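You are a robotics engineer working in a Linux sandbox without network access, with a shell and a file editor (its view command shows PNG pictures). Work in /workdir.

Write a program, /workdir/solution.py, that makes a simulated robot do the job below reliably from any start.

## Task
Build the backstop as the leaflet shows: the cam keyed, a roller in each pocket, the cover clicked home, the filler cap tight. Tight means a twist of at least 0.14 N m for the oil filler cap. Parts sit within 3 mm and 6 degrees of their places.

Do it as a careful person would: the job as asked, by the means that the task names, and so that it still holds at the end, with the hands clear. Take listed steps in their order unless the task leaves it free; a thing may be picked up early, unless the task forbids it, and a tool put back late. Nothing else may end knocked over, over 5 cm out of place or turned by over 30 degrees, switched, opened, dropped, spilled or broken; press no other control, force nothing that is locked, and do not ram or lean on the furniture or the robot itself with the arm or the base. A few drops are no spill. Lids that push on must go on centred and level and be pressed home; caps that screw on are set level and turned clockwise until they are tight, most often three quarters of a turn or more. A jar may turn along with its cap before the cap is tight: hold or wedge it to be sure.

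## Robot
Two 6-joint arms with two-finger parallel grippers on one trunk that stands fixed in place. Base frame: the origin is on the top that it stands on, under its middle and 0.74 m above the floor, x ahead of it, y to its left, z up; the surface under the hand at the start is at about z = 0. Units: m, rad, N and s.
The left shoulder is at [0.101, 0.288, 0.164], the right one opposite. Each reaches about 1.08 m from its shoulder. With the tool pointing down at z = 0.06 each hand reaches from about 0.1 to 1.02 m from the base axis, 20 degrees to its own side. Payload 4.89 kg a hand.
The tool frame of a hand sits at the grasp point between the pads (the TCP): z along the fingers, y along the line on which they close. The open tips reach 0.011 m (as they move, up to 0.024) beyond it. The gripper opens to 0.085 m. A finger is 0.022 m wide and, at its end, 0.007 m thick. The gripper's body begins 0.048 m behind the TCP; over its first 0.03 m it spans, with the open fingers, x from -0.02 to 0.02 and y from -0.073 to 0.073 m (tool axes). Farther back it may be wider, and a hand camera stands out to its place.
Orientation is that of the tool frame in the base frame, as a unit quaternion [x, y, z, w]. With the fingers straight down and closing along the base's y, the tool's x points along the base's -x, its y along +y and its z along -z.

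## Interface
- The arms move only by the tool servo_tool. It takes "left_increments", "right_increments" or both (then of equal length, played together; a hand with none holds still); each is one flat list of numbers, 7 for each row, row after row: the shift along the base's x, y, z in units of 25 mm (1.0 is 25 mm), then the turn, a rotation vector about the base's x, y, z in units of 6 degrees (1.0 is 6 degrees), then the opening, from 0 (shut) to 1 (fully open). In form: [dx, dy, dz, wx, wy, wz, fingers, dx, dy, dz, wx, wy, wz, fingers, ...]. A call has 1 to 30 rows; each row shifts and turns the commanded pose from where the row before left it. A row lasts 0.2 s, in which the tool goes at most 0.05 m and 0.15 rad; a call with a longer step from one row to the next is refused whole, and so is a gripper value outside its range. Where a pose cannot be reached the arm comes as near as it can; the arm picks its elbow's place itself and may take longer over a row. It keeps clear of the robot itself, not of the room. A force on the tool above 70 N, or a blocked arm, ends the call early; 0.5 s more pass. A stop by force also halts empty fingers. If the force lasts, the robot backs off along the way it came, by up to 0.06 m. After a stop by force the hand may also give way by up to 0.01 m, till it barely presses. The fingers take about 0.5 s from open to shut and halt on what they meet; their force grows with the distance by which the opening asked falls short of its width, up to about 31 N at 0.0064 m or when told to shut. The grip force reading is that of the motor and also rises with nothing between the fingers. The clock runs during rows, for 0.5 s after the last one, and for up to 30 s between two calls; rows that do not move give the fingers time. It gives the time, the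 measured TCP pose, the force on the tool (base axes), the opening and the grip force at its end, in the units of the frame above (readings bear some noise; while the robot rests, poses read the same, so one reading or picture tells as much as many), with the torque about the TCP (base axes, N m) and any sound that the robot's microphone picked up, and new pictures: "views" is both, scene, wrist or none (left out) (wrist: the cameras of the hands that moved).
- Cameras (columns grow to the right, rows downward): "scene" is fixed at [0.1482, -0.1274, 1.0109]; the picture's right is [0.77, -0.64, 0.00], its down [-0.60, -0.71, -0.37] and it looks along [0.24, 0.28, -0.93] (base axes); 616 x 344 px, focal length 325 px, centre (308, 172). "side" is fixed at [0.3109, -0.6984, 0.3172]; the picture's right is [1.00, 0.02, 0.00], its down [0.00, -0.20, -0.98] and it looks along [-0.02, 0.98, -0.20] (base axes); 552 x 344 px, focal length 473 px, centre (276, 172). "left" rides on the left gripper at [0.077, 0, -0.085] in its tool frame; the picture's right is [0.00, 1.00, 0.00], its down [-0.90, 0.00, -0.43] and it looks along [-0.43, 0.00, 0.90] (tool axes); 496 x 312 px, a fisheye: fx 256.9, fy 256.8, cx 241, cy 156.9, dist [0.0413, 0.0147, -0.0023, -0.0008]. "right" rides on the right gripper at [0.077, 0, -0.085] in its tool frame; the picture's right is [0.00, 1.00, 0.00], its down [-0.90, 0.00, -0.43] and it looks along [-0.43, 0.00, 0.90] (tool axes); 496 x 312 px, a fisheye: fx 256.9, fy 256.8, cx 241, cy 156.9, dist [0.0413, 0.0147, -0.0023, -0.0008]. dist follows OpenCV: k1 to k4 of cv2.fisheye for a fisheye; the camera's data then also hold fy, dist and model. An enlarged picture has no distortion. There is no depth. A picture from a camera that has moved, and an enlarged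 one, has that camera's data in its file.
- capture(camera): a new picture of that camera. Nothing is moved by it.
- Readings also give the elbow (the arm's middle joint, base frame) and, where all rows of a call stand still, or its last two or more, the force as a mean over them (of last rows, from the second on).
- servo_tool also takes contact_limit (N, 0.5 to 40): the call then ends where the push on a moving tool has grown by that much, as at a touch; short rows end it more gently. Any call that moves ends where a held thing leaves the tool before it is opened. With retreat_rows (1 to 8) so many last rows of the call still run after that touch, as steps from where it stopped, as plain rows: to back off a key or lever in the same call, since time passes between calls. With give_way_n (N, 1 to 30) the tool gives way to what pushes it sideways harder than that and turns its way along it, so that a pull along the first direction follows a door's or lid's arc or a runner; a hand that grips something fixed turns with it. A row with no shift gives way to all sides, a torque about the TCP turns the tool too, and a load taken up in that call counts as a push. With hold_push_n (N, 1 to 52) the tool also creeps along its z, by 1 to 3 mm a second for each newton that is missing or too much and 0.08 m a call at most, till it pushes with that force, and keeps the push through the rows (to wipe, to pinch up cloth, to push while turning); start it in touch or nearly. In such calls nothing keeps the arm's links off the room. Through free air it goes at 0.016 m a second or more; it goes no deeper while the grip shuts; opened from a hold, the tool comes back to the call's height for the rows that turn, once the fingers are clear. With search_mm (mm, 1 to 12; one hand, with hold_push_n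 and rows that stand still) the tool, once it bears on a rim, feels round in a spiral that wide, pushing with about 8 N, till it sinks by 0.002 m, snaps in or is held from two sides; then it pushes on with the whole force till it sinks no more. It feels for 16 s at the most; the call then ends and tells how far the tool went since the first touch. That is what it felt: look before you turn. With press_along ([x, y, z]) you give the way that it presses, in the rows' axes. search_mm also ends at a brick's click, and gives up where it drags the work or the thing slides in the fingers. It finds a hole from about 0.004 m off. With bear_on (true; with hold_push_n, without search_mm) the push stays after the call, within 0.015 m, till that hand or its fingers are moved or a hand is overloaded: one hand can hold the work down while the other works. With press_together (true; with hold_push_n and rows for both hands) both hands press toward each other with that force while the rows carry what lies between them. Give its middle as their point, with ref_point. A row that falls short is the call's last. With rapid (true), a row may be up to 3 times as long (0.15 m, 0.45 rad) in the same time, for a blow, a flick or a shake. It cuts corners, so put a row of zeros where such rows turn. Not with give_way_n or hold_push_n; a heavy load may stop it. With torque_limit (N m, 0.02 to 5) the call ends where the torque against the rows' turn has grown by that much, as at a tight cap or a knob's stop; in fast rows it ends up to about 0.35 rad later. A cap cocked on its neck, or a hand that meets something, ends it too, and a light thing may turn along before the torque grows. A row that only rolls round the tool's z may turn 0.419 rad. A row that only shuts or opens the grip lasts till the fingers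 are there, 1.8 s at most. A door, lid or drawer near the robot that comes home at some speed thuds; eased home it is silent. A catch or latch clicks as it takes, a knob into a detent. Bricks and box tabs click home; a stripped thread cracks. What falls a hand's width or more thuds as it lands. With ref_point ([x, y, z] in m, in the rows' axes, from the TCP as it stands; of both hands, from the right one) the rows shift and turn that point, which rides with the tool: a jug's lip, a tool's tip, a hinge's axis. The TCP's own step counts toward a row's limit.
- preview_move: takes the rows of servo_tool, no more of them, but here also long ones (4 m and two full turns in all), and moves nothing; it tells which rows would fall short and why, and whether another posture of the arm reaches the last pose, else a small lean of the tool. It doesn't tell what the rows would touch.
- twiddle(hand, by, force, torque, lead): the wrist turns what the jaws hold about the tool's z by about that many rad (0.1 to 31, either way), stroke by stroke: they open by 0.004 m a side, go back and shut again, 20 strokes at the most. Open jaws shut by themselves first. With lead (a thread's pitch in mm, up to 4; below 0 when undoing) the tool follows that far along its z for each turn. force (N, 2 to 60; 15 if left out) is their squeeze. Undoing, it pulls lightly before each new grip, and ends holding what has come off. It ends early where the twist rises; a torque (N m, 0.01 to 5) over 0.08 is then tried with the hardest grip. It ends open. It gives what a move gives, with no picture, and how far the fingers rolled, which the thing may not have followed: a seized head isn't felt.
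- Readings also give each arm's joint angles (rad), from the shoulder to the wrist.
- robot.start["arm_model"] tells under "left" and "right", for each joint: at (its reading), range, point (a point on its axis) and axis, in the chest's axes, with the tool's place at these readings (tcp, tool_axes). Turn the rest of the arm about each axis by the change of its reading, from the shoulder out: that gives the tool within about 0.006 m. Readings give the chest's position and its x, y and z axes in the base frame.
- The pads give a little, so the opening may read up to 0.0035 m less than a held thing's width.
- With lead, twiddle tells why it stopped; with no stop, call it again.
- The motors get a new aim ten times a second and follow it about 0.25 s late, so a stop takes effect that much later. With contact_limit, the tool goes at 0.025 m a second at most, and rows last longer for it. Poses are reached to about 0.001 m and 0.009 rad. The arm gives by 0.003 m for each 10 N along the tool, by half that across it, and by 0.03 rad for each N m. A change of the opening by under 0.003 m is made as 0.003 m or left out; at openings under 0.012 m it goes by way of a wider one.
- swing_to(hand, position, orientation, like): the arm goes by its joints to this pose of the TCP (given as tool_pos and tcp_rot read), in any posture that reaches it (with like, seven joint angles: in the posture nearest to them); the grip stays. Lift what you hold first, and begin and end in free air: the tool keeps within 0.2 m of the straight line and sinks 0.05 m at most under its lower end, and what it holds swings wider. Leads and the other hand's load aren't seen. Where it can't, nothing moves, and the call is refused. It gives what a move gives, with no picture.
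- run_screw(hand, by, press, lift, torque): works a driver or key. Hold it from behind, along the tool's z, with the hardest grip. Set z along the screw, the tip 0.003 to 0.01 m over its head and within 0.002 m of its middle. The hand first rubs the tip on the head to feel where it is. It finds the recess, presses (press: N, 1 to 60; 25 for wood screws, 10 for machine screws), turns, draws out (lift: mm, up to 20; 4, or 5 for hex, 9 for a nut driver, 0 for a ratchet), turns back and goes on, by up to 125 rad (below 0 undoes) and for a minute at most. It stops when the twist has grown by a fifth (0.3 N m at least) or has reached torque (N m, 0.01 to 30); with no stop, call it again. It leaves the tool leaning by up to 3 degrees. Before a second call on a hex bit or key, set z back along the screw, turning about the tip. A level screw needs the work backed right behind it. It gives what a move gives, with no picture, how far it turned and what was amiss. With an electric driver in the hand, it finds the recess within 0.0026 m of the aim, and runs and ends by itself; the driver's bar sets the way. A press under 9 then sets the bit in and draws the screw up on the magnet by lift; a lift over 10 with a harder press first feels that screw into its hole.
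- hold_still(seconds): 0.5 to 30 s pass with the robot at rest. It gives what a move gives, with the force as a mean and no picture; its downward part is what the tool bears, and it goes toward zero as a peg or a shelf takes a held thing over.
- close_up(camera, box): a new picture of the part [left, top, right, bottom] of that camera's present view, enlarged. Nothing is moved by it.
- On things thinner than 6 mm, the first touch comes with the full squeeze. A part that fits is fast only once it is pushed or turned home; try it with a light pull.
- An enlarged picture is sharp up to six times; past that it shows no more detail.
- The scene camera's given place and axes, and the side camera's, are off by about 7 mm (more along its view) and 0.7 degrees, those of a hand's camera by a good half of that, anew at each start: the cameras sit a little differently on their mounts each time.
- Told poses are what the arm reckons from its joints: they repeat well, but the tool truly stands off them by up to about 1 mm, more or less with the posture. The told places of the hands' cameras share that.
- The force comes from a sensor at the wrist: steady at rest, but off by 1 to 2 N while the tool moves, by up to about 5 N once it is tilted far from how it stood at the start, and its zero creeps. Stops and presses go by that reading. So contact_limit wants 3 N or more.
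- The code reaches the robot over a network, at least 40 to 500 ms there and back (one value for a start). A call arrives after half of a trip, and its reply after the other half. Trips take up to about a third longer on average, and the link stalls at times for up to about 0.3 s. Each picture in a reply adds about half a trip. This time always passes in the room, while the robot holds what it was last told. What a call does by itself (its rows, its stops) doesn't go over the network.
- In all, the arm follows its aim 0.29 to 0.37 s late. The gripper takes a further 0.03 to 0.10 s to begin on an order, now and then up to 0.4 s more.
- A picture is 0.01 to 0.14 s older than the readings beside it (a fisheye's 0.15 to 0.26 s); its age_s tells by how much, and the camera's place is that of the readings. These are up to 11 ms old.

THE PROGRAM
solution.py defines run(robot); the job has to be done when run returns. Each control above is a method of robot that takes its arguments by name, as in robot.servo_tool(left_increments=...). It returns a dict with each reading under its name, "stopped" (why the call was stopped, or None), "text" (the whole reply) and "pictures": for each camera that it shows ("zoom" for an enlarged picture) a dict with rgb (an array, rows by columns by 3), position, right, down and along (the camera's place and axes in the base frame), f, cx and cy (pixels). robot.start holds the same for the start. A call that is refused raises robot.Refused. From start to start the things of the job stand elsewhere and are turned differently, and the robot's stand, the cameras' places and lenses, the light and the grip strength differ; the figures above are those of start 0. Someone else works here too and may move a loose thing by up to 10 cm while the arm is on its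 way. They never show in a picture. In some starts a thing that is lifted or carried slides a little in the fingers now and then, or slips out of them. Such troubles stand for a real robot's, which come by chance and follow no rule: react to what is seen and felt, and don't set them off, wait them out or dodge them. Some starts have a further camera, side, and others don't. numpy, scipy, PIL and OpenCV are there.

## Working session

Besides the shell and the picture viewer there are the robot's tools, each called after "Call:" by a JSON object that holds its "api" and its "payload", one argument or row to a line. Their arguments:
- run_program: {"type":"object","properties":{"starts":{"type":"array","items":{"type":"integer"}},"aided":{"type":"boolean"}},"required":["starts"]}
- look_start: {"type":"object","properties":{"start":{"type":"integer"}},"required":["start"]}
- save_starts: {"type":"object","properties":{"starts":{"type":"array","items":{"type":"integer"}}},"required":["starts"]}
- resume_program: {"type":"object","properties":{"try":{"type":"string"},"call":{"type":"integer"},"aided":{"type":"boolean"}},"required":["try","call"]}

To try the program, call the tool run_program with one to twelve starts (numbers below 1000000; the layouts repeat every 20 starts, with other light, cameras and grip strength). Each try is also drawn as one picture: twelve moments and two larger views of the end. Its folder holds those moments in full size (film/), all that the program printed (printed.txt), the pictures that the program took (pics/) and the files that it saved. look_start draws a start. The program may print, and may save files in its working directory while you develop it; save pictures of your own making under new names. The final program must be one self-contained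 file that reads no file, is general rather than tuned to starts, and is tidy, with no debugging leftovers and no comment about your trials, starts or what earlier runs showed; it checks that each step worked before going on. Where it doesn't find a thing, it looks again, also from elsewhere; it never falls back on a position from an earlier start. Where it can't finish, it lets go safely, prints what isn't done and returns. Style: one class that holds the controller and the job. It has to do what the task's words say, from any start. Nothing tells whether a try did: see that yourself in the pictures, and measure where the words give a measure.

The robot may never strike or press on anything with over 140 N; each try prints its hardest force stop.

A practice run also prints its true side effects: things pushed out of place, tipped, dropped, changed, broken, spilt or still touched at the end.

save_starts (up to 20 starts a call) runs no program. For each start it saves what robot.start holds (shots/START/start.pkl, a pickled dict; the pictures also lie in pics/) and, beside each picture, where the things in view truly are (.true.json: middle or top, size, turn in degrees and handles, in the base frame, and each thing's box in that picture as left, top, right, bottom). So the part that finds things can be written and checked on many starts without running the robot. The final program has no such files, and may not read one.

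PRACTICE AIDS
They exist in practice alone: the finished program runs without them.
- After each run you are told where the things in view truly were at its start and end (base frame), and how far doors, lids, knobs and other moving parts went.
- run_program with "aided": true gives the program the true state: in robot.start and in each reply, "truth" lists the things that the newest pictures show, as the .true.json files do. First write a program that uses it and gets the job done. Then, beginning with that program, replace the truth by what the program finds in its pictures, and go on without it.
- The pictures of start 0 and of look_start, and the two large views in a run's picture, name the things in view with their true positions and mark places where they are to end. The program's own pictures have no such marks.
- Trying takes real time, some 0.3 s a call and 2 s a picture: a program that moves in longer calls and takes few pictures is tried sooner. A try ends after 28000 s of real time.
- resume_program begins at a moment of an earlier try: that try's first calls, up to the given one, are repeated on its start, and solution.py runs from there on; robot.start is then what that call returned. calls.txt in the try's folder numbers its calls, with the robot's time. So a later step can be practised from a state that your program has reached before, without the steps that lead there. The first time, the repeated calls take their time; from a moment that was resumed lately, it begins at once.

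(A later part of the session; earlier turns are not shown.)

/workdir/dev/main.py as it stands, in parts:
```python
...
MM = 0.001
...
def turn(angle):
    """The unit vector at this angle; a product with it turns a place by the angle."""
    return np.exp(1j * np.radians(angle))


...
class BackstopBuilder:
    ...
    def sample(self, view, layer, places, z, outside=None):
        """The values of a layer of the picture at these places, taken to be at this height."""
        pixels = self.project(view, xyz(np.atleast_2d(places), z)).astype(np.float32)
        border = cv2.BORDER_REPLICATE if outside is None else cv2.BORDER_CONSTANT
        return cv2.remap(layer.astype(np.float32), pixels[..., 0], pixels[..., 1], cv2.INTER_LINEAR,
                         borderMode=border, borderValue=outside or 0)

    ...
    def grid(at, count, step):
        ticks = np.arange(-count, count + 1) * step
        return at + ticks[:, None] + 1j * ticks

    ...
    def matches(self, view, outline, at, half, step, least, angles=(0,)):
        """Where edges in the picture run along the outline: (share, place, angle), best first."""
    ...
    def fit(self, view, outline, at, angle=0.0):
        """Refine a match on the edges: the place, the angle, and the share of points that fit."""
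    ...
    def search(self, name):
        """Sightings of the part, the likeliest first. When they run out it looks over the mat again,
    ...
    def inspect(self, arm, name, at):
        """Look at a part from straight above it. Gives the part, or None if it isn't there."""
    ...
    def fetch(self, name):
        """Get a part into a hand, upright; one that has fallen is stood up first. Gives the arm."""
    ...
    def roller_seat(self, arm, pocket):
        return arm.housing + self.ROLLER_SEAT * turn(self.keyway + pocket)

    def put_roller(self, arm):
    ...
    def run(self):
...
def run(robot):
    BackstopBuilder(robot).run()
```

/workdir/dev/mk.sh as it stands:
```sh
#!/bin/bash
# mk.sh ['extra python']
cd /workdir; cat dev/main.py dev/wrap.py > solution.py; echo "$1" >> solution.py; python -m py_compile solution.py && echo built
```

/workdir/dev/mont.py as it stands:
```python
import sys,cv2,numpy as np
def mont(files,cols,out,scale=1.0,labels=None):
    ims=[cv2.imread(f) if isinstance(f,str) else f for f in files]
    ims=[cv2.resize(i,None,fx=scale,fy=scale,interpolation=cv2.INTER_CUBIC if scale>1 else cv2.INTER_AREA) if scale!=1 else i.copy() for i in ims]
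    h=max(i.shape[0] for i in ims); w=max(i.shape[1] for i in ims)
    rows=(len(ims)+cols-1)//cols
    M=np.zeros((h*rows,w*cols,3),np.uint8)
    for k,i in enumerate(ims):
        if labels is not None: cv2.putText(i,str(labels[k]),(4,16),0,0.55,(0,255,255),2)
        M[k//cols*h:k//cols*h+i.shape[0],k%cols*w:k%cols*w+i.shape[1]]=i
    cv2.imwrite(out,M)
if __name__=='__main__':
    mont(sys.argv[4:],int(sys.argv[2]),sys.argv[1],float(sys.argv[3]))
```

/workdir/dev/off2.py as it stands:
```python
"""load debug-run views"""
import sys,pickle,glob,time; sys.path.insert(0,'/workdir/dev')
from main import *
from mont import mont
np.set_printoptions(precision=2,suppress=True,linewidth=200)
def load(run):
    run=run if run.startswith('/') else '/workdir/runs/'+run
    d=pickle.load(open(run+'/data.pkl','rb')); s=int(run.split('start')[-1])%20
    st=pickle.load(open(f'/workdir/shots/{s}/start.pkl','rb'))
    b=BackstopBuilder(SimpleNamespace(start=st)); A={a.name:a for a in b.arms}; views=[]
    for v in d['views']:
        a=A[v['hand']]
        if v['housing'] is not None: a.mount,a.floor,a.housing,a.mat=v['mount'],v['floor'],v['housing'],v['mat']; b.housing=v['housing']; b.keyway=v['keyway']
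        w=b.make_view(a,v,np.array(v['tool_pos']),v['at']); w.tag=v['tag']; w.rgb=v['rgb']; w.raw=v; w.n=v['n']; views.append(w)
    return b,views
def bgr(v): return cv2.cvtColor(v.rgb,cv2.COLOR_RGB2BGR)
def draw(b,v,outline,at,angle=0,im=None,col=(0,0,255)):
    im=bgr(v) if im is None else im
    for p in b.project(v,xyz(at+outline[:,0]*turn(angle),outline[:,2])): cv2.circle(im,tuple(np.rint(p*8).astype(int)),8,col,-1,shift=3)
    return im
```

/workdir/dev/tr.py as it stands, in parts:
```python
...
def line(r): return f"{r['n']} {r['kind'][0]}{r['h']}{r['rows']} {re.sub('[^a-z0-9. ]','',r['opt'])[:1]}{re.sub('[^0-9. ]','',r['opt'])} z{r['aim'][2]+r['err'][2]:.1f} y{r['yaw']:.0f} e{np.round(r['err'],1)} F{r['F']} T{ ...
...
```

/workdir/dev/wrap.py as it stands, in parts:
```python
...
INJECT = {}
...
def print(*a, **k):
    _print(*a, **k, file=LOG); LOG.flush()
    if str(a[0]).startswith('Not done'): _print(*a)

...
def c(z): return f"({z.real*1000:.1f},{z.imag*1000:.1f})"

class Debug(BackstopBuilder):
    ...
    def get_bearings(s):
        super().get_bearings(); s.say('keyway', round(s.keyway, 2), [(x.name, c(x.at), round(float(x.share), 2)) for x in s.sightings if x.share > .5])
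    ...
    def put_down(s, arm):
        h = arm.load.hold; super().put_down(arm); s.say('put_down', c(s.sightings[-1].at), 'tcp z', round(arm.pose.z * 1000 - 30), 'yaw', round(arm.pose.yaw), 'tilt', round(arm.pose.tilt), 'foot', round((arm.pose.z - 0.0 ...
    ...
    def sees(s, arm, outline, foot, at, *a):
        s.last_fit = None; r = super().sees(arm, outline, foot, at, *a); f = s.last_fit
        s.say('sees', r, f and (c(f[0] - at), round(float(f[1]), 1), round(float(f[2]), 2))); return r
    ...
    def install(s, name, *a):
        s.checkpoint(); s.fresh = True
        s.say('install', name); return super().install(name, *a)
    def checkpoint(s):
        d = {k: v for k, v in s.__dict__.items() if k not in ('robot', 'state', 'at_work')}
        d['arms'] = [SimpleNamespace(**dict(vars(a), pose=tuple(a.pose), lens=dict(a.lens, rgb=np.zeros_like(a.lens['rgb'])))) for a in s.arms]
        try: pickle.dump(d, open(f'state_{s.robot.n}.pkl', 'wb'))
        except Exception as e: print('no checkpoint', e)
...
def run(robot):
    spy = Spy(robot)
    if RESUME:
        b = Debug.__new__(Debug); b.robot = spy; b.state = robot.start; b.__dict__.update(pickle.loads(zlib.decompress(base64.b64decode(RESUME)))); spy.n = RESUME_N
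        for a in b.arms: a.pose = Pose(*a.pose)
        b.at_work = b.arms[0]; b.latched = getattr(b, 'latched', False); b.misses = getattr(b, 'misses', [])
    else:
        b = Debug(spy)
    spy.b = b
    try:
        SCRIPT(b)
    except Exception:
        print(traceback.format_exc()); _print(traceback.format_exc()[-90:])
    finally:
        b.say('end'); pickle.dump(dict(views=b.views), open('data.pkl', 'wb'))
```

```bash
cd /workdir/dev; cat > lg.sh <<'E'
#!/bin/bash
# lg.sh run start... : the log without routine lines
r=$1; shift; for s in "$@"; do echo "== $s"; grep -v "preview\|checkpoint\|calib\|keyway\|screw\|left the tool\|heard\|torque grew\|insert True\|sees \|inspect.*-> (\|INJECT\| press " /workdir/runs/${r}_start$s/log.txt | awk '/truth/{ if (seen[$0]++) next } {print}' | sed -e 's/^\[\([0-9]*\)\] t=[0-9]* /\1 /' -e 's/from housing //' -e 's/clutch //' -e 's/ yaw [-0-9.]*//' -e 's/\([0-9]\)\.[0-9]\([,)]\)/\1\2/g' -e 's/inspect \(left\|right\) [a-z]* \(.*\) -> None/no\2/' -e 's/pick [a-z]* True tilt \([-0-9]*\).*/got t\1/' -e 's/put_down \([^ ]*\).*tilt \([-0-9]*\).*/down\1t\2/' -e 's/ *truth [a-z ]*/=/' -e 's/DROPPED.*/DROP/' | cut -c1-100 | tr '\n' '|' | sed 's/|[0-9]* install/\ninstall/g' | cut -c1-${W:-900}; echo; done
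E
./lg.sh 035 412 413 414; grep -v preview ../runs/035_start411/log.txt | sed -n '/^\[659\]/,/^\[709\]/p' | cut -c1-150
```

```text
== 412
82 install cam|102 got t0
install key|136 got t0
install roller|167 got t30
install roller|197 got t30|201 DROP|=(79,41) r 89 z 0.006 tilt 90|241 got t30|244 DROP|=(-94,-32) r 100 z 0.006 tilt 90|288 got t30
install roller|323 got t30|327 DROP|=(-128,-100) r 163 z 0.006 tilt 90|356 no(56,246)|399 no(55,246)|418 pinch roller True at (79,40) n 2 tilt 0 z 25 open 0.026|418 got t0|424 down(452,20)t0|439 got t-35|446 down(452,-28)t55|462 got t30
install roller|497 got t-40|503 down(164,20)t50|515 got t30|519 DROP|550 got t-40|560 down(140,-124)t50|575 got t30
install roller|601 no(272,240)|612 pinch roller False at (-67,194) n 115 tilt 0 z 25 open 0.02|620 no(241,239)|628 pinch roller False at (-101,193) n 98 tilt 0 z 25 open 0.0221|636 no(257,219)|647 pinch roller False at (-82,174) n 489 tilt 0 z 25 open 0.0368|655 no(229,210)|664 pinch roller False at (-110,165) n 123 tilt 0 z 25 open 0.0221|672 no(283,209)|681 pinch roller False at (-57,162) n 114 tilt 0 z 25 open 0.02|689 no(255,188)|698 pinch roller False at (-83,143) n 151 tilt 0 z 25 open 0.0228|706 no(382,167)|717 pinch roller False at (42,122) n 140 tilt 0 z 41 open 0.0228|725 no(220,99)|734 pinch roller False at (-119,54) n 62 tilt 0 z 25 open 0.02|742 no(464,76)|753 pinch roller False at (125,31) n 112 tilt 0 z 25 open 0.0228|775 got t-30|785 down(284,236)t60|801 got t30
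install cover|832 DROP|893 got t0|896 DROP|914 no(260,228)|925 pinch cover False at (-79,183) n 1445 tilt 0 z 25 open 0.0557|974 got t0|976 DROP|1005 got t0
install cap|1042 got t0|1045 DROP|1106 pinch cap True at (-34,-174) n 2 tilt 0 z 25 open 0.0232|1106 got t0|1112 down(164,-124)t0|1137 got t60|1143 down(164,-196)t-30|1155 got t0|1226 tighten 0.25 24 0.26 [-1.4  1.1  6. ]|1237 end|

== 413
82 install cam|101 got t0
install key|136 got t0
install roller|166 got t30|170 DROP|=(65,74) r 99 z 0.006 tilt 90|184 pinch roller True at (60,68) n 372 tilt 0 z 25 open 0.0276|190 down(500,20)t0|232 pinch roller True at (116,-69) n 2 tilt 0 z 25 open 0.012|232 got t0|238 down(500,-172)t0|255 got t-30|261 down(476,-244)t60|275 got t30
install roller|310 got t30|314 DROP|=(-141,-59) r 153 z 0.006 tilt 90|357 got t30
install roller|388 got t30|393 DROP|=(45,-33) r 56 z 0.016 tilt 90|411 pinch roller True at (47,-33) n 174 tilt 0 z 41 open 0.026|417 down(236,68)t0|448 got t-30|457 down(212,164)t60|470 got t30
install roller|506 got t30|510 DROP|=(108,-97) r 146 z 0.006 tilt 90|535 no(353,267)|540 no(318,260)|545 no(314,225)|592 got t-40|598 down(188,68)t50|611 got t30
install roller|643 pinch roller True at (110,-97) n 2 tilt 0 z 25 open 0.0116|643 got t0|649 down(428,-172)t0|665 got t-35|671 down(500,-196)t55|686 got t30|691 DROP|710 no(337,268)|718 pinch roller False at (-52,173) n 103 tilt 0 z 25 open 0.02|726 no(361,258)|735 pinch roller False at (-27,158) n 111 tilt 0 z 25 open 0.0208|743 no(313,245)|754 pinch roller False at (-77,150) n 201 tilt 0 z 25 open 0.0241|762 no(343,244)|772 pinch roller False at (-46,148) n 339 tilt 0 z 25 open 0.03|780 no(375,237)|791 pinch roller False at (-15,142) n 125 tilt 0 z 25 open 0.0227|799 no(334,229)|810 pinch roller False at (-55,133) n 439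 tilt 0 z 25 open 0.036|818 no(511,221)|827 pinch roller False at (121,126) n 185 tilt 0 z 25 open 0.026|835 no(359,220)|845 pinch roller False at (-32,122) n 122 tilt 0 z 25 open 0.02|853 no(431,218)|861 pinch roller False at (45,121) n 121 tilt 0 z 41 open 0.0248|869 n
install cover|1103 got t0|1106 DROP|1161 no(424,263)|1166 no(404,255)|1178 pinch cover False at (13,159) n 7109 tilt 0 z 43 open 0.0724|1262 no(450,281)|1274 pinch cover False at (62,173) n 3509 tilt 0 z 47 open 0.072|1282 no(347,246)|1293 pinch cover False at (-42,151) n 1850 tilt 0 z 25 open 0.0712|1335 no(441,303)|1347 pinch cover False at (51,207) n 5751 tilt 0 z 47 open 0.0724|1355 no(440,281)|1367 pinch cover False at (50,185) n 1557 tilt 0 z 51 open 0.0412|1375 no(347,246)|1383 pinch cover False at (-42,151) n 1830 tilt 0 z 25 open 0.0724|1467 no(416,307)|1479 pinch cover False at (26,212) n 6115 tilt 0 z 47 open 0.072|1487 no(413,280)|1496 pinch cover True at (23,185) n 1518 tilt 0 z 32 open 0.022|1502 down(524,356)t0|1507 no(524,356)|1512 no(345,245)|1522 pinch cover False at (-45,150) n 2050 tilt 0 z 25 open 0.072|1564 no(522,388)|1576 pinch cover False at (132,293) n 6134 tilt

== 414
83 install cam|105 got t0|108 DROP|=(-23,-6) r 25 z 0.071 tilt 8|128 pinch cam True at (-19,-5) n 5411 tilt 0 z 97 open 0.0399|134 down(236,140)t0|154 got t0
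install key|184 got t0
install roller|217 got t30
install roller|251 got t30
install roller|284 got t30
install roller|316 got t30|320 DROP|=(-56,-20) r 61 z 0.016 tilt 90|337 pinch roller True at (-55,-20) n 264 tilt 0 z 35 open 0.0269|345 down(332,212)t0|374 got t-30|381 down(332,332)t60|396 got t30
install roller|434 got t30
install cover|467 got t0|470 DROP|=(-76,137) r 157 z 0.014 tilt 180|525 no(312,233)|537 pinch cover False at (-79,136) n 5605 tilt 0 z 47 open 0.0728|=(-100,139) r 172 z 0.014 tilt 180|587 no(288,235)|626 no(288,232)|638 pinch cover False at (-92,138) n 5064 tilt 0 z 47 open 0.0724|=(-102,152) r 184 z 0.014 tilt 180|680 no(287,245)|689 pinch cover False at (-94,149) n 4704 tilt 0 z 47 open 0.0721|=(-117,153) r 193 z 0.014 tilt 180|739 no(271,248)|778 no(271,246)|789 pinch cover False at (-117,149) n 5823 tilt 0 z 47 open 0.0721|=(-118,136) r 181 z 0.014 tilt 180|797 no(288,242)|808 pinch cover True at (-101,147) n 3377 tilt 0 z 47 open 0.022|814 down(212,92)t0|819 no(212,92)|859 no(184,77)|871 pinch cover False at (-204,-28) n 4749 tilt 0 z 48 open 0.0724|=(-203,9) r 204 z 0.014 tilt 180|955 no(189,106)|964 pinch cover False at (-203,8) n 6157 tilt 0 z 47 open 0.0724|=(-221,11) r 222 z 0

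[659] t=967 put_down (452.0,-268.0) tcp z 25 yaw -97 tilt 50 foot -1.1
[664] t=971 inspect right roller (452.0,-268.0) -> ('(452.8,-268.2)', 0.0, 0.0, 0.0)
[674] t=984 pick roller True yaw -97 tilt 30 open 0.0116
[682] t=996 insert True foot 25.4 open 0.0116 F [-0.6 -1.3  1.3]
[689] t=1003 sees False None
[694] t=1007 sees False None
[709] t=1027 pinch roller False at (9.5,25.3) n 317 yaw -114 tilt 35 z 73 open 0.034
```

```bash
cd /workdir/dev; cat > t45.py <<'E'
from off2 import *
ims=[];lab=[]
def add(run,f,k=1):
    b,views=load(run)
    for v in [v for v in views if f(v)][:k]: ims.append(cv2.resize(bgr(v),(400,400))); lab.append(f"{run[-3:]} {v.tag} {v.n}")
add('035_start414',lambda v:v.tag=='cover' and v.n>520)
add('035_start413',lambda v:v.tag=='cover' and v.n>1260)
add('032_start301',lambda v:v.tag=='cam' and v.n>130)
add('035_start411',lambda v:v.n==689)
add('035_start411',lambda v:v.n==567)
add('035_start411',lambda v:v.tag=='roller' and 585<v.n<599)
add('035_start410',lambda v:v.n==218)
add('035_start410',lambda v:v.n==239)
add('035_start412',lambda v:v.tag=='cap' and v.n>1090)
mont(ims,3,'/workdir/pics/m1.png',1.0,lab)
E
python t45.py; sed -n '/^59[0-9] /p' ../runs/035_start411/trace.txt | cut -c1-220
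```

```text
590 872.3 hold_ r 0 {'seconds': 0.5} aim [419.19 -77.54 139.33] 4.3 25.4 err [-0.39  0.74 -0.33] [ 0.02 -0.19 -0.12] F [0.3, -0.3, -0.5] T [0.0, 0.03, 0.0] o 0.0604 
594 876.0 servo r 13 {} aim [382.73 -89.82  61.03] 33.6 -30.0 err [-0.93  0.12 -0.13] [ 0.06 -0.03  0.33] F [-0.9, -2.3, 1.5] T [0.28, 0.0, 0.11] o 0.0224 
595 877.1 hold_ r 0 {'seconds': 0.5} aim [382.73 -89.82  61.03] 33.6 -30.0 err [-0.83  0.22 -0.13] [ 0.06 -0.03  0.33] F [-1.2, -2.3, 1.5] T [0.26, -0.02, 0.08] o 0.0224 
596 878.2 servo r 2 {} aim [382.73 -89.82  59.03] 33.6 -30.0 err [-0.33  0.22  0.07] [-0.05 -0.03 -0.18] F [-0.5, -2.2, 1.5] T [0.26, 0.04, 0.09] o 0.0224 
597 879.3 servo r 2 {} aim [382.73 -89.82  57.03] 33.6 -30.0 err [-0.03  0.12  0.27] [-0.05 -0.03 -0.18] F [-0.8, -1.6, 1.3] T [0.2, 0.0, 0.06] o 0.0224 
598 881.5 servo r 8 {'contact_limit': 6} aim [382.73 -89.82  28.03] 33.6 -30.0 err [0.27 0.22 8.77] [ 0.01 -0.16  0.18] F [0.0, -2.6, 1.8] T [0.28, 0.14, 0.14] o 0.0224 STOP
599 882.9 servo r 3 {} aim [382.73 -89.82  66.8 ] 33.6 -30.0 err [-0.03  0.02 -0.6 ] [-0.05 -0.06  0.3 ] F [0.0, -1.8, 0.8] T [0.24, 0.08, 0.09] o 0.0224 
```

View /workdir/pics/m1.png

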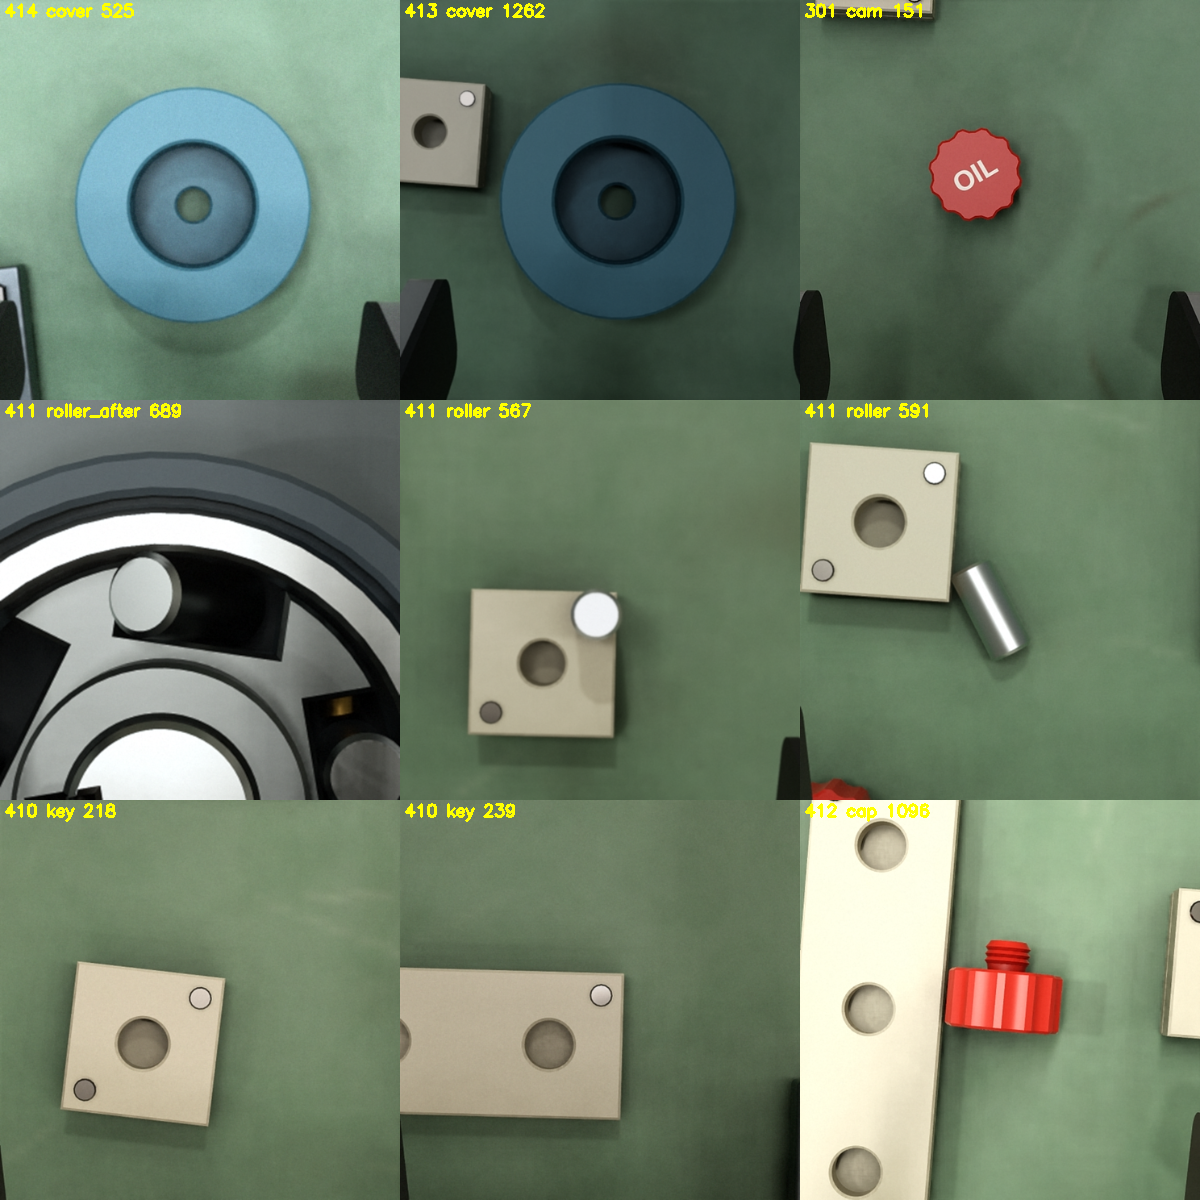

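```bash
cd /workdir/dev; sed -n '/^67[0-9] /p;/^68[0-5] /p' ../runs/035_start411/trace.txt | cut -c1-200; echo; sed -n '/^28[1-9] /p;/^29[0-3] /p' ../runs/035_start410/trace.txt | cut -c1-200; cat > t46.py <<'E'
from off2 import *
import re
P=[]
for r in sorted(glob.glob('/workdir/runs/03[45]_start*')):
    b,views=load(r)
    V=[v for v in views if v.tag=='roller_after' and v.raw['truth']]
    if not V: continue
    v=V[-1]; cam=[t for t in v.raw['truth'] if 'cam' in t['name']][0]
    for v in V:
        f=[b.fit(v,b.ROLLER_TOP+[0,0,.0185],*m[1:]) for m in b.matches(v,b.ROLLER_TOP+[0,0,.0185],v.at,.006,.25*MM,.35)[:1]]
        if f and f[0][2]>.6:
            d=v.at-v.arm.housing; u=d/b.ROLLER_SEAT; P.append((f[0][0]-v.arm.housing)/u*1000)
P=np.array(P); print(len(P)); print(np.percentile(P.real,[0,10,50,90,100]),np.percentile(P.imag,[0,5,10,25,50,75,90,95,100]))
print(b.CAM_LOBE[[0,6],0]*1000)
E
python t46.py
```

```text
670 977.9 servo r 2 {} aim [ 452.27 -272.18   73.15] -97.3 30.0 err [0.53 0.68 0.15] [0.16 0.24 0.38] F [0.1, -1.9, 0.8] T [0.2, 0.06, 0.02] o 0.0216 
671 979.1 servo r 2 {} aim [ 452.27 -272.18   71.15] -97.3 30.0 err [ 0.23 -0.22 -0.15] [ 0.18  0.23 -0.21] F [0.7, -0.9, 1.5] T [0.02, 0.15, 0.04] o 0.0216 
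672 981.2 servo r 7 {'contact_limit': 6} aim [ 452.27 -272.18   46.15] -97.3 30.0 err [ 0.43 -0.42 -0.55] [ 0.12 -0.3  -0.1 ] F [-0.5, -2.4, 1.3] T [0.24, -0.01, 0.01] o 0.0216 
673 982.4 servo r 1 {} aim [ 452.27 -272.18   46.15] -97.3 30.0 err [ 0.43 -0.42 -0.45] [ 0.12 -0.3  -0.1 ] F [0.5, -2.2, 1.8] T [0.2, 0.1, 0.09] o 0.0116 
674 983.7 servo r 3 {} aim [ 452.27 -272.18   76.15] -97.3 30.0 err [ 0.03 -0.42 -0.55] [ 0.12 -0.3  -0.1 ] F [-0.3, -1.3, 0.4] T [0.13, 0.04, -0.03] o 0.0116 
676 988.5 servo r 20 {} aim [348.29  67.58 103.7 ] -109.7 30.0 err [ 0.81  0.42 -0.3 ] [ 0.16 -0.14  0.32] F [-0.1, -1.7, 0.8] T [0.18, 0.09, 0.03] o 0.0116 
677 989.6 hold_ r 0 {'seconds': 0.5} aim [348.29  67.58 103.7 ] -109.7 30.0 err [ 0.61  0.42 -0.4 ] [ 0.01 -0.11  0.31] F [-0.2, -1.5, 0.7] T [0.16, 0.07, 0.02] o 0.0116 
678 990.7 servo r 2 {} aim [348.29  67.58 101.7 ] -109.7 30.0 err [ 0.41  0.32 -0.8 ] [ 0.03 -0.12 -0.28] F [0.1, -1.7, 1.4] T [0.14, 0.11, 0.04] o 0.0116 
679 991.9 servo r 2 {} aim [348.29  67.58  99.7 ] -109.7 30.0 err [0.51 0.52 0.2 ] [ 0.03 -0.12 -0.28] F [-0.3, -1.8, 1.2] T [0.14, 0.06, 0.02] o 0.0116 
680 993.0 servo r 2 {} aim [348.29  67.58  97.7 ] -109.7 30.0 err [ 0.11 -0.48  0.1 ] [ 0.01 -0.11  0.31] F [0.2, -1.6, 0.6] T [0.16, 0.12, 0.05] o 0.0116 
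681 994.1 servo r 2 {} aim [348.29  67.58  95.7 ] -109.7 30.0 err [-0.49  0.72 -0.  ] [ 0.01 -0.11  0.31] F [0.4, -1.8, 0.4] T [0.2, 0.13, 0.07] o 0.0116 
682 996.3 servo r 7 {'contact_limit': 5} aim [348.29  67.58  71.1 ] -109.7 30.0 err [ 0.31 -0.08 -0.  ] [ 0.09 -0.08 -0.17] F [-0.6, -1.3, 1.3] T [0.09, 0.03, -0.02] o 0.0116 
683 997.4 servo r 1 {} aim [348.29  67.58  71.1 ] -109.7 30.0 err [ 0.51 -0.18 -0.  ] [ 0.29  0.33 -0.24] F [-0.5, -1.8, 2.1] T [0.12, 0.06, -0.01] o 0.0156 
684 999.0 servo r 4 {} aim [348.29  67.58 101.1 ] -109.7 30.0 err [ 0.41 -0.38  0.4 ] [ 0.29  0.33 -0.24] F [-0.1, -1.5, 0.8] T [0.15, 0.07, 0.02] o 0.0156 
685 1000.3 servo r 1 {} aim [348.29  67.58 101.1 ] -109.7 30.0 err [ 0.41 -0.38  0.4 ] [ 0.29  0.33 -0.24] F [-0.2, -1.6, 0.4] T [0.19, 0.06, 0.01] o 0.06 

281 419.3 servo r 13 {'contact_limit': 5} aim [299.84 -20.21  25.32] -43.3 0.0 err [-0.04  0.21 -0.52] [-0.06  0.15  0.13] F [-0.2, -0.1, -0.3] T [0.0, -0.05, 0.02] o 0.0227 
282 420.9 servo r 1 {} aim [299.84 -20.21  25.32] -43.3 0.0 err [-2.04  1.81 -0.32] [ 0.02  0.36 -0.24] F [-6.0, 4.8, 0.3] T [0.2, 0.16, -0.02] o 0.015 
283 422.2 servo r 9 {'contact_limit': 20} aim [299.84 -20.21  65.32] -43.3 0.0 err [ -3.64   3.41 -40.12] [ 0.51  0.66 -0.02] F [-7.2, 7.6, -0.4] T [0.25, 0.16, 0.0] o 0.0105 STOP
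284 423.6 servo r 1 {} aim [296.2 -16.8  25.2] -43.3 0.8 err [ 3.4 -3.   0.1] [-0.83 -0.62 -0.36] F [-0.3, 0.1, -0.2] T [-0.01, -0.04, -0.01] o 0.0234 
285 425.1 servo r 4 {} aim [296.2 -16.8  65.2] -43.3 0.8 err [ 3.2 -3.2 -0.1] [-0.76 -0.77 -0.36] F [0.2, -0.3, -0.6] T [0.03, 0.03, -0.03] o 0.0234 
286 427.8 hold_ r 0 {'seconds': 2.0} aim [296.2 -16.8  65.2] -43.3 0.8 err [ 3.2 -3.2 -0.1] [-0.83 -0.62 -0.36] F [-0.1, -0.2, -0.7] T [0.01, -0.01, -0.03] o 0.0234 
289 429.2 servo r 1 {} aim [296.2 -16.8  65.2] -43.3 0.8 err [ 3.2 -3.2 -0.2] [-0.83 -0.62 -0.36] F [0.2, -0.5, -0.7] T [0.06, 0.02, -0.03] o 0.0605 
291 431.6 servo r 8 {} aim [329.06 -45.21 139.03] -43.3 25.4 err [ 3.04 -2.69  0.77] [-0.86 -0.94 -0.39] F [-1.0, 0.4, -1.9] T [-0.01, -0.04, -0.04] o 0.0605 
292 432.7 hold_ r 0 {'seconds': 0.5} aim [329.06 -45.21 139.03] -43.3 25.4 err [ 3.04 -2.69  0.77] [-1.   -1.   -0.38] F [-1.2, 0.3, -1.9] T [0.01, -0.06, -0.06] o 0.0605 
293 433.6 servo r 1 {} aim [332.1 -47.9 139.8] -43.7 24.0 err [0. 0. 0.] [-0.03  0.03 -0.  ] F [-1.3, 0.3, -2.0] T [0.0, -0.08, -0.06] o 0.0605 
67
[28.12 28.4  28.7  28.99 29.17] [-1.98 -1.31 -1.14 -1.   -0.74 -0.56 -0.41 -0.26  0.14]
[23.12-13.5j 23.21+10.9j]
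```

```bash
cd /workdir/runs; python - <<'E'
import glob,re
n=0;bad=[]
for f in sorted(glob.glob('*/log.txt')):
    L=[l for l in open(f) if 'preview' not in l]; cur=None
    for i,l in enumerate(L):
        m=re.search(r' install (\w+)',l)
        if m: cur=m.group(1)
        if cur=='roller' and ' insert ' in l:
            n+=1; nxt=[x for x in L[i+1:i+4] if ' sees ' in x]
            if 'insert False' in l or (nxt and 'sees False' in nxt[0]): bad.append((f,l.strip()[:70],nxt[0].strip()[:60] if nxt else ''))
print(n); [print(b) for b in bad]
E
cd ../dev; cat > t47.py <<'E'
from off2 import *
b,views=load('035_start411')
ims=[cv2.resize(bgr(v),(400,400)) for v in views if v.n in (664,689)]
v=[v for v in views if v.n==664][0]; print([t for t in v.raw['truth'] if 'roller' in t['name']])
mont(ims,2,'/workdir/pics/m1.png',1.0,['',''])
E
python t47.py; ls /workdir/start0/pics; python -c "
import json;d=json.load(open('/workdir/shots/0/pics/000_scene.true.json'));print(str(d)[:1500])"
```

```text
187
('023_start211/log.txt', '[196] t=287 insert False z 78.3 open 0.0 F [ 0.3  0.3 -1.5]', '')
('023_start211/log.txt', '[279] t=394 insert False z 115.2 open 0.0 F [ 1.  -1.1 -0.6]', '')
('023_start213/log.txt', '[267] t=372 insert False z 114.9 open 0.0 F [ 0.9 -1.2 -1. ]', '')
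('030_start238/log.txt', '[255] t=361 insert False foot 49.9 open 0.012 F [ 0.   0.7 -0.5]', "[266] t=375 sees [('(-0.5,-0.5)', 0.0, 0.34)]")
('030_start238/log.txt', '[312] t=430 insert False foot 50.2 open 0.012 F [-0.4  0.2 -1. ]', "[323] t=443 sees [('(0.4,0.1)', 10.6, 0.91)]")
('035_start411/log.txt', '[682] t=996 insert True foot 25.4 open 0.0116 F [-0.6 -1.3  1.3]', '[689] t=1003 sees False None')
[{'name': 'clutch roller', 'centre': [0.366, 0.179, 0.029], 'size': [0.012, 0.012, 0.026], 'yaw': -35.0, 'tilt': 0, 'foot_top_z': [0.016, 0.042]}, {'name': 'clutch roller', 'centre': [0.348, 0.017, 0.031], 'size': [0.012, 0.012, 0.026], 'yaw': 143.0, 'tilt': 0, 'foot_top_z': [0.018, 0.044]}, {'name': 'clutch roller', 'centre': [0.368, 0.044, 0.031], 'size': [0.012, 0.012, 0.026], 'yaw': -170.0, 'tilt': 0, 'foot_top_z': [0.018, 0.044]}, {'name': 'clutch roller', 'centre': [0.453, -0.268, 0.013], 'size': [0.012, 0.012, 0.026], 'yaw': -85.0, 'tilt': 180, 'foot_top_z': [0.0, 0.026]}, {'name': 'clutch roller', 'centre': [0.316, 0.028, 0.031], 'size': [0.012, 0.012, 0.026], 'yaw': 46.0, 'tilt': 0, 'foot_top_z': [0.018, 0.044]}]
000_left.json
000_left.png
000_right.json
000_right.png
000_scene.json
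000_scene.png
000_side.json
000_side.png
{'time_s': 0.0, 'things': [{'name': 'star cam', 'centre': [0.223, 0.116, 0.017], 'size': [0.069, 0.067, 0.034], 'yaw': -158.0, 'tilt': 0, 'foot_top_z': [0.0, 0.034], 'box': [260, 206, 282, 229]}, {'name': 'black shaft key', 'centre': [0.43, 0.215, 0.022], 'size': [0.008, 0.008, 0.036], 'yaw': -90.0, 'tilt': 0, 'foot_top_z': [0.004, 0.04]}, {'name': 'clutch roller', 'centre': [0.317, 0.142, 0.013], 'size': [0.012, 0.012, 0.026], 'yaw': -21.0, 'tilt': 0, 'foot_top_z': [0.0, 0.026]}, {'name': 'clutch roller', 'centre': [0.364, -0.114, 0.013], 'size': [0.012, 0.012, 0.026], 'yaw': -168.0, 'tilt': 0, 'foot_top_z': [0.0, 0.026]}, {'name': 'clutch roller', 'centre': [0.454, -0.109, 0.013], 'size': [0.012, 0.012, 0.026], 'yaw': 81.0, 'tilt': 0, 'foot_top_z': [0.0, 0.026]}, {'name': 'clutch roller', 'centre': [0.238, -0.015, 0.013], 'size': [0.012, 0.012, 0.026], 'yaw': -175.0, 'tilt': 0, 'foot_top_z': [0.0, 0.026]}, {'name': 'clutch roller', 'centre': [0.27, -0.01, 0.013], 'size': [0.012, 0.012, 0.026], 'yaw': 18.0, 'tilt': 0, 'foot_top_z': [0.0, 0.026]}, {'name': 'backstop cover', 'centre': [0.346, 0.44, 0.014], 'size': [0.084, 0.084, 0.027], 'yaw': -85.0, 'tilt': 0, 'foot_top_z': [0.0, 0.027], 'box': [230, 114, 255, 136]}, {'name': 'oil filler cap', 'centre': [0.32, 0.204, 0.012], 'size': [0.03, 0.03, 0.023], 'yaw': 171.0, 'tilt': 0, 'foot_top_z': [0.0, 0.023], 'box': [273, 173, 283, 183]}, {'name': 'backstop leaflet', 'centre': [0.622, 0.038, 0.133], 'size': [0.42, 0.193, 0.265], 
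```

```bash
cd /workdir/dev; python - <<'E'
w=open('wrap.py').read()
w=w.replace("if k not in ('robot', 'state', 'at_work')}","if k not in ('robot', 'state', 'at_work', 'first_views')}")
w=w.replace("b.misses = getattr(b, 'misses', [])","b.first_views = {}")
open('wrap.py','w').write(w)
E
cat > x6.py <<'E'
def SCRIPT(b):
    b.get_bearings(); b.install('cam', b.put_cam, b.secure_cam); b.stack = 0.06
    k = int(b.robot.rng.integers(3))
    for i in range(5):
        y = (0.9, 0.4, -0.1)[(i + k) % 3]
        b.ROLLER_SEAT = (28.55 + 1j * y) * MM
        try:
            arm = b.fetch('roller'); b.put_roller(arm)
        except b.Dropped: continue
        if arm.load: b.put_down(arm); print('RESULT', y, 'blocked'); continue
        p = b.pockets.pop(0); seat = b.roller_seat(arm, p)
        b.tag = 'trial'; b.sees(arm, b.ROLLER_TOP, 18.5 * MM, seat, 4 * MM); f = b.last_fit
        t = min((t for t in b.robot.truth if 'roller' in t['name']), key=lambda t: abs(complex(*t['centre'][:2]) - seat))
        print('RESULT', y, arm.name, f and c((f[0] - arm.housing) / turn(b.keyway + p)), t['tilt'], t['centre'][2])
E
./mk.sh "$(cat x6.py)"
```

```text
built
```

Call:
{"api": "run_program", "payload": {
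  "starts": [415,416,417,419],
  "aided": true
}}

```text
start 415: the program ran to its end; ended at 417 s after 262 calls; force stops 0; side effects: none; picture: runs/036_start415/film.png
truly, at the start (base frame, m): star cam middle [0.166, 0.188, 0.017], turned 174.0 degrees; black shaft key middle [0.38, 0.115, 0.022], turned -90.0 degrees; clutch roller middle [0.209, -0.019, 0.013], turned -167.0 degrees; clutch roller middle [0.217, 0.119, 0.013], turned 172.0 degrees; clutch roller middle [0.211, 0.084, 0.013], turned 154.0 degrees; clutch roller middle [0.234, -0.087, 0.013], turned -24.0 degrees; clutch roller middle [0.41, -0.118, 0.013], turned -2.0 degrees; backstop cover middle [0.344, 0.204, 0.014], turned -60.0 degrees; oil filler cap middle [0.158, -0.194, 0.012], turned -40.0 degrees; backstop leaflet middle [0.571, 0.022, 0.133], turned -82.0 degrees; masking tape middle [0.59, -0.405, 0.013], turned -90.0 degrees; wire brush middle [0.61, 0.395, 0.02], turned -110.0 degrees
truly, at the end (base frame, m): star cam middle [0.339, -0.005, 0.035], turned -88.0 degrees; black shaft key middle [0.38, 0.115, 0.022], turned -90.0 degrees; clutch roller middle [0.349, -0.032, 0.031], turned -59.0 degrees; clutch roller middle [0.316, 0.011, 0.031], turned -113.0 degrees; clutch roller middle [0.317, -0.022, 0.031], turned -132.0 degrees; clutch roller middle [0.348, 0.022, 0.031], turned 127.0 degrees; clutch roller middle [0.369, -0.004, 0.031], turned -79.0 degrees; backstop cover middle [0.344, 0.204, 0.014], turned -60.0 degrees; oil filler cap middle [0.158, -0.194, 0.012], turned -40.0 degrees; backstop leaflet middle [0.571, 0.022, 0.133], turned -82.0 degrees; wire brush middle [0.61, 0.395, 0.02], turned -110.0 degrees

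start 416: the program ran to its end; ended at 519 s after 308 calls; force stops 0; side effects: none; picture: runs/036_start416/film.png
truly, at the start (base frame, m): star cam middle [0.168, -0.01, 0.017], turned -56.0 degrees; black shaft key middle [0.38, 0.165, 0.022], turned -90.0 degrees; clutch roller middle [0.315, -0.158, 0.013], turned 150.0 degrees; clutch roller middle [0.24, 0.027, 0.013], turned -28.0 degrees; clutch roller middle [0.17, 0.115, 0.013], turned 118.0 degrees; clutch roller middle [0.446, -0.111, 0.013], turned -169.0 degrees; clutch roller middle [0.206, -0.142, 0.013], turned 177.0 degrees; backstop cover middle [0.212, 0.284, 0.014], turned 8.0 degrees; oil filler cap middle [0.414, 0.179, 0.012], turned 79.0 degrees; backstop leaflet middle [0.582, 0.044, 0.133], turned -87.0 degrees; masking tape middle [0.59, -0.355, 0.013], turned -90.0 degrees; wire brush middle [0.61, 0.445, 0.02], turned -110.0 degrees
truly, at the end (base frame, m): star cam middle [0.34, 0.045, 0.035], turned -89.0 degrees; black shaft key middle [0.38, 0.165, 0.022], turned -90.0 degrees; clutch roller middle [0.387, -0.003, 0.016], turned 126.0 degrees; clutch roller middle [0.317, 0.028, 0.031], turned 35.0 degrees; clutch roller middle [0.317, 0.061, 0.031], turned 82.0 degrees; clutch roller middle [0.349, 0.018, 0.031], turned -31.0 degrees; clutch roller middle [0.369, 0.046, 0.031], turned -101.0 degrees; backstop cover middle [0.212, 0.284, 0.014], turned 8.0 degrees; oil filler cap middle [0.414, 0.179, 0.012], turned 79.0 degrees; backstop leaflet middle [0.582, 0.044, 0.133], turned -87.0 degrees; wire brush middle [0.61, 0.445, 0.02], turned -110.0 degrees; masking tape middle [0.59, -0.355, 0.013], turned -90.0 degrees

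start 417: the program ran to its end; ended at 451 s after 255 calls; force stops 0; side effects: none; picture: runs/036_start417/film.png
truly, at the start (base frame, m): star cam middle [0.179, 0.183, 0.017], turned 11.0 degrees; black shaft key middle [0.43, 0.215, 0.022], turned -90.0 degrees; clutch roller middle [0.158, -0.182, 0.013], turned 45.0 degrees; clutch roller middle [0.26, 0.045, 0.013], turned 54.0 degrees; clutch roller middle [0.486, -0.073, 0.013], turned -79.0 degrees; clutch roller middle [0.517, 0.04, 0.013], turned -124.0 degrees; clutch roller middle [0.271, 0.002, 0.013], turned -24.0 degrees; backstop cover middle [0.324, 0.39, 0.014], turned -47.0 degrees; oil filler cap middle [0.511, 0.164, 0.012], turned 126.0 degrees; backstop leaflet middle [0.655, 0.125, 0.133], turned -92.0 degrees; wire brush middle [0.66, 0.495, 0.02], turned -110.0 degrees; masking tape middle [0.64, -0.305, 0.013], turned -90.0 degrees
truly, at the end (base frame, m): star cam middle [0.389, 0.095, 0.035], turned -89.0 degrees; black shaft key middle [0.43, 0.215, 0.022], turned -90.0 degrees; clutch roller middle [0.399, 0.122, 0.031], turned -165.0 degrees; clutch roller middle [0.367, 0.078, 0.031], turned 141.0 degrees; clutch roller middle [0.399, 0.068, 0.031], turned 30.0 degrees; clutch roller middle [0.419, 0.095, 0.031], turned -16.0 degrees; clutch roller middle [0.366, 0.111, 0.031], turned 116.0 degrees; backstop cover middle [0.324, 0.39, 0.014], turned -47.0 degrees; oil filler cap middle [0.511, 0.164, 0.012], turned 126.0 degrees; backstop leaflet middle [0.655, 0.125, 0.133], turned -92.0 degrees; wire brush middle [0.66, 0.495, 0.02], turned -110.0 degrees

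start 419: the program ran to its end; ended at 569 s after 292 calls; force stops 0; side effects: none; picture: runs/036_start419/film.png
truly, at the start (base frame, m): star cam middle [0.225, -0.059, 0.017], turned 135.0 degrees; black shaft key middle [0.43, 0.215, 0.022], turned -90.0 degrees; clutch roller middle [0.495, 0.089, 0.013], turned -34.0 degrees; clutch roller middle [0.464, 0.079, 0.013], turned -28.0 degrees; clutch roller middle [0.228, 0.174, 0.013], turned 143.0 degrees; clutch roller middle [0.419, -0.115, 0.013], turned 171.0 degrees; clutch roller middle [0.161, -0.165, 0.013], turned 146.0 degrees; backstop cover middle [0.288, 0.246, 0.014], turned 84.0 degrees; oil filler cap middle [0.489, 0.204, 0.012], turned 134.0 degrees; backstop leaflet middle [0.656, 0.126, 0.133], turned -91.0 degrees; wire brush middle [0.66, 0.495, 0.02], turned -110.0 degrees; masking tape middle [0.64, -0.305, 0.013], turned -90.0 degrees
truly, at the end (base frame, m): star cam middle [0.389, 0.095, 0.035], turned -89.0 degrees; black shaft key middle [0.43, 0.215, 0.022], turned -90.0 degrees; clutch roller middle [0.419, 0.092, 0.031], turned 124.0 degrees; clutch roller middle [0.397, 0.067, 0.031], turned -96.0 degrees; clutch roller middle [0.366, 0.112, 0.031], turned 110.0 degrees; clutch roller middle [0.367, 0.078, 0.031], turned -76.0 degrees; clutch roller middle [0.398, 0.123, 0.031], turned 17.0 degrees; backstop cover middle [0.288, 0.246, 0.014], turned 84.0 degrees; oil filler cap middle [0.489, 0.204, 0.012], turned 134.0 degrees; backstop leaflet middle [0.656, 0.126, 0.133], turned -91.0 degrees; wire brush middle [0.66, 0.495, 0.02], turned -110.0 degrees
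```

```bash
cd /workdir/runs; cat 036*/log.txt | grep RESULT | sort; grep -h "insert" 036*/log.txt | cut -c1-80 | grep -v "foot 25\.\|foot 1[678]"; cd ../dev; cat > t48.py <<'E'
from off2 import *
ims=[]
b,views=load('036_start419')
v=[v for v in views if v.tag=='cam_after'][-1]
for p in (36,180):
    G=b.housing+(0.028+b.grid(0,160,0.1*MM))*turn(b.keyway+p)
    im=np.clip(b.sample(v,v.image,G,0.030)**2*1.6-4,0,255).astype(np.uint8)[...,::-1].copy()
    for k in range(-14,15,2): cv2.line(im,(160+k*10,0),(160+k*10,12 if k else 30),(0,255,255),1)
    cv2.circle(im,(152,165),60,(0,0,255)); ims.append(im)
for v in [v for v in views if v.tag=='trial'][:4]: ims.append(cv2.resize(bgr(v),(321,321)))
mont(ims,3,'/workdir/pics/m1.png',1.3,['']*6)
E
python t48.py
```

```text
RESULT -0.1 left (28.7,-0.1) 0 0.031
RESULT -0.1 left (28.7,-1.9) 0 0.031
RESULT -0.1 right (28.2,-0.8) 0 0.031
RESULT -0.1 right (28.5,0.4) 0 0.031
RESULT -0.1 right (28.6,0.4) 0 0.031
RESULT 0.4 left (28.7,0.8) 0 0.031
RESULT 0.4 left (28.8,-3.3) 0 0.031
RESULT 0.4 left (28.8,0.7) 0 0.031
RESULT 0.4 left (29.0,0.5) 0 0.031
RESULT 0.4 right (28.2,-0.0) 0 0.031
RESULT 0.4 right (28.6,0.5) 0 0.031
RESULT 0.4 right (28.9,1.6) 0 0.031
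RESULT 0.9 left (28.0,0.5) 0 0.031
RESULT 0.9 left (28.6,0.8) 0 0.031
RESULT 0.9 left (28.8,0.6) 0 0.031
RESULT 0.9 left (29.0,0.4) 0 0.031
RESULT 0.9 right (28.6,1.2) 0 0.031
RESULT 0.9 right (28.7,0.5) 0 0.031
RESULT 0.9 right (29.0,1.7) 0 0.031
[197] t=320 insert True foot 24.9 open 0.012 F [-0.6  0.4 -0.7]
[164] t=300 insert True foot 24.9 open 0.012 F [1.1 0.6 0.3]
```

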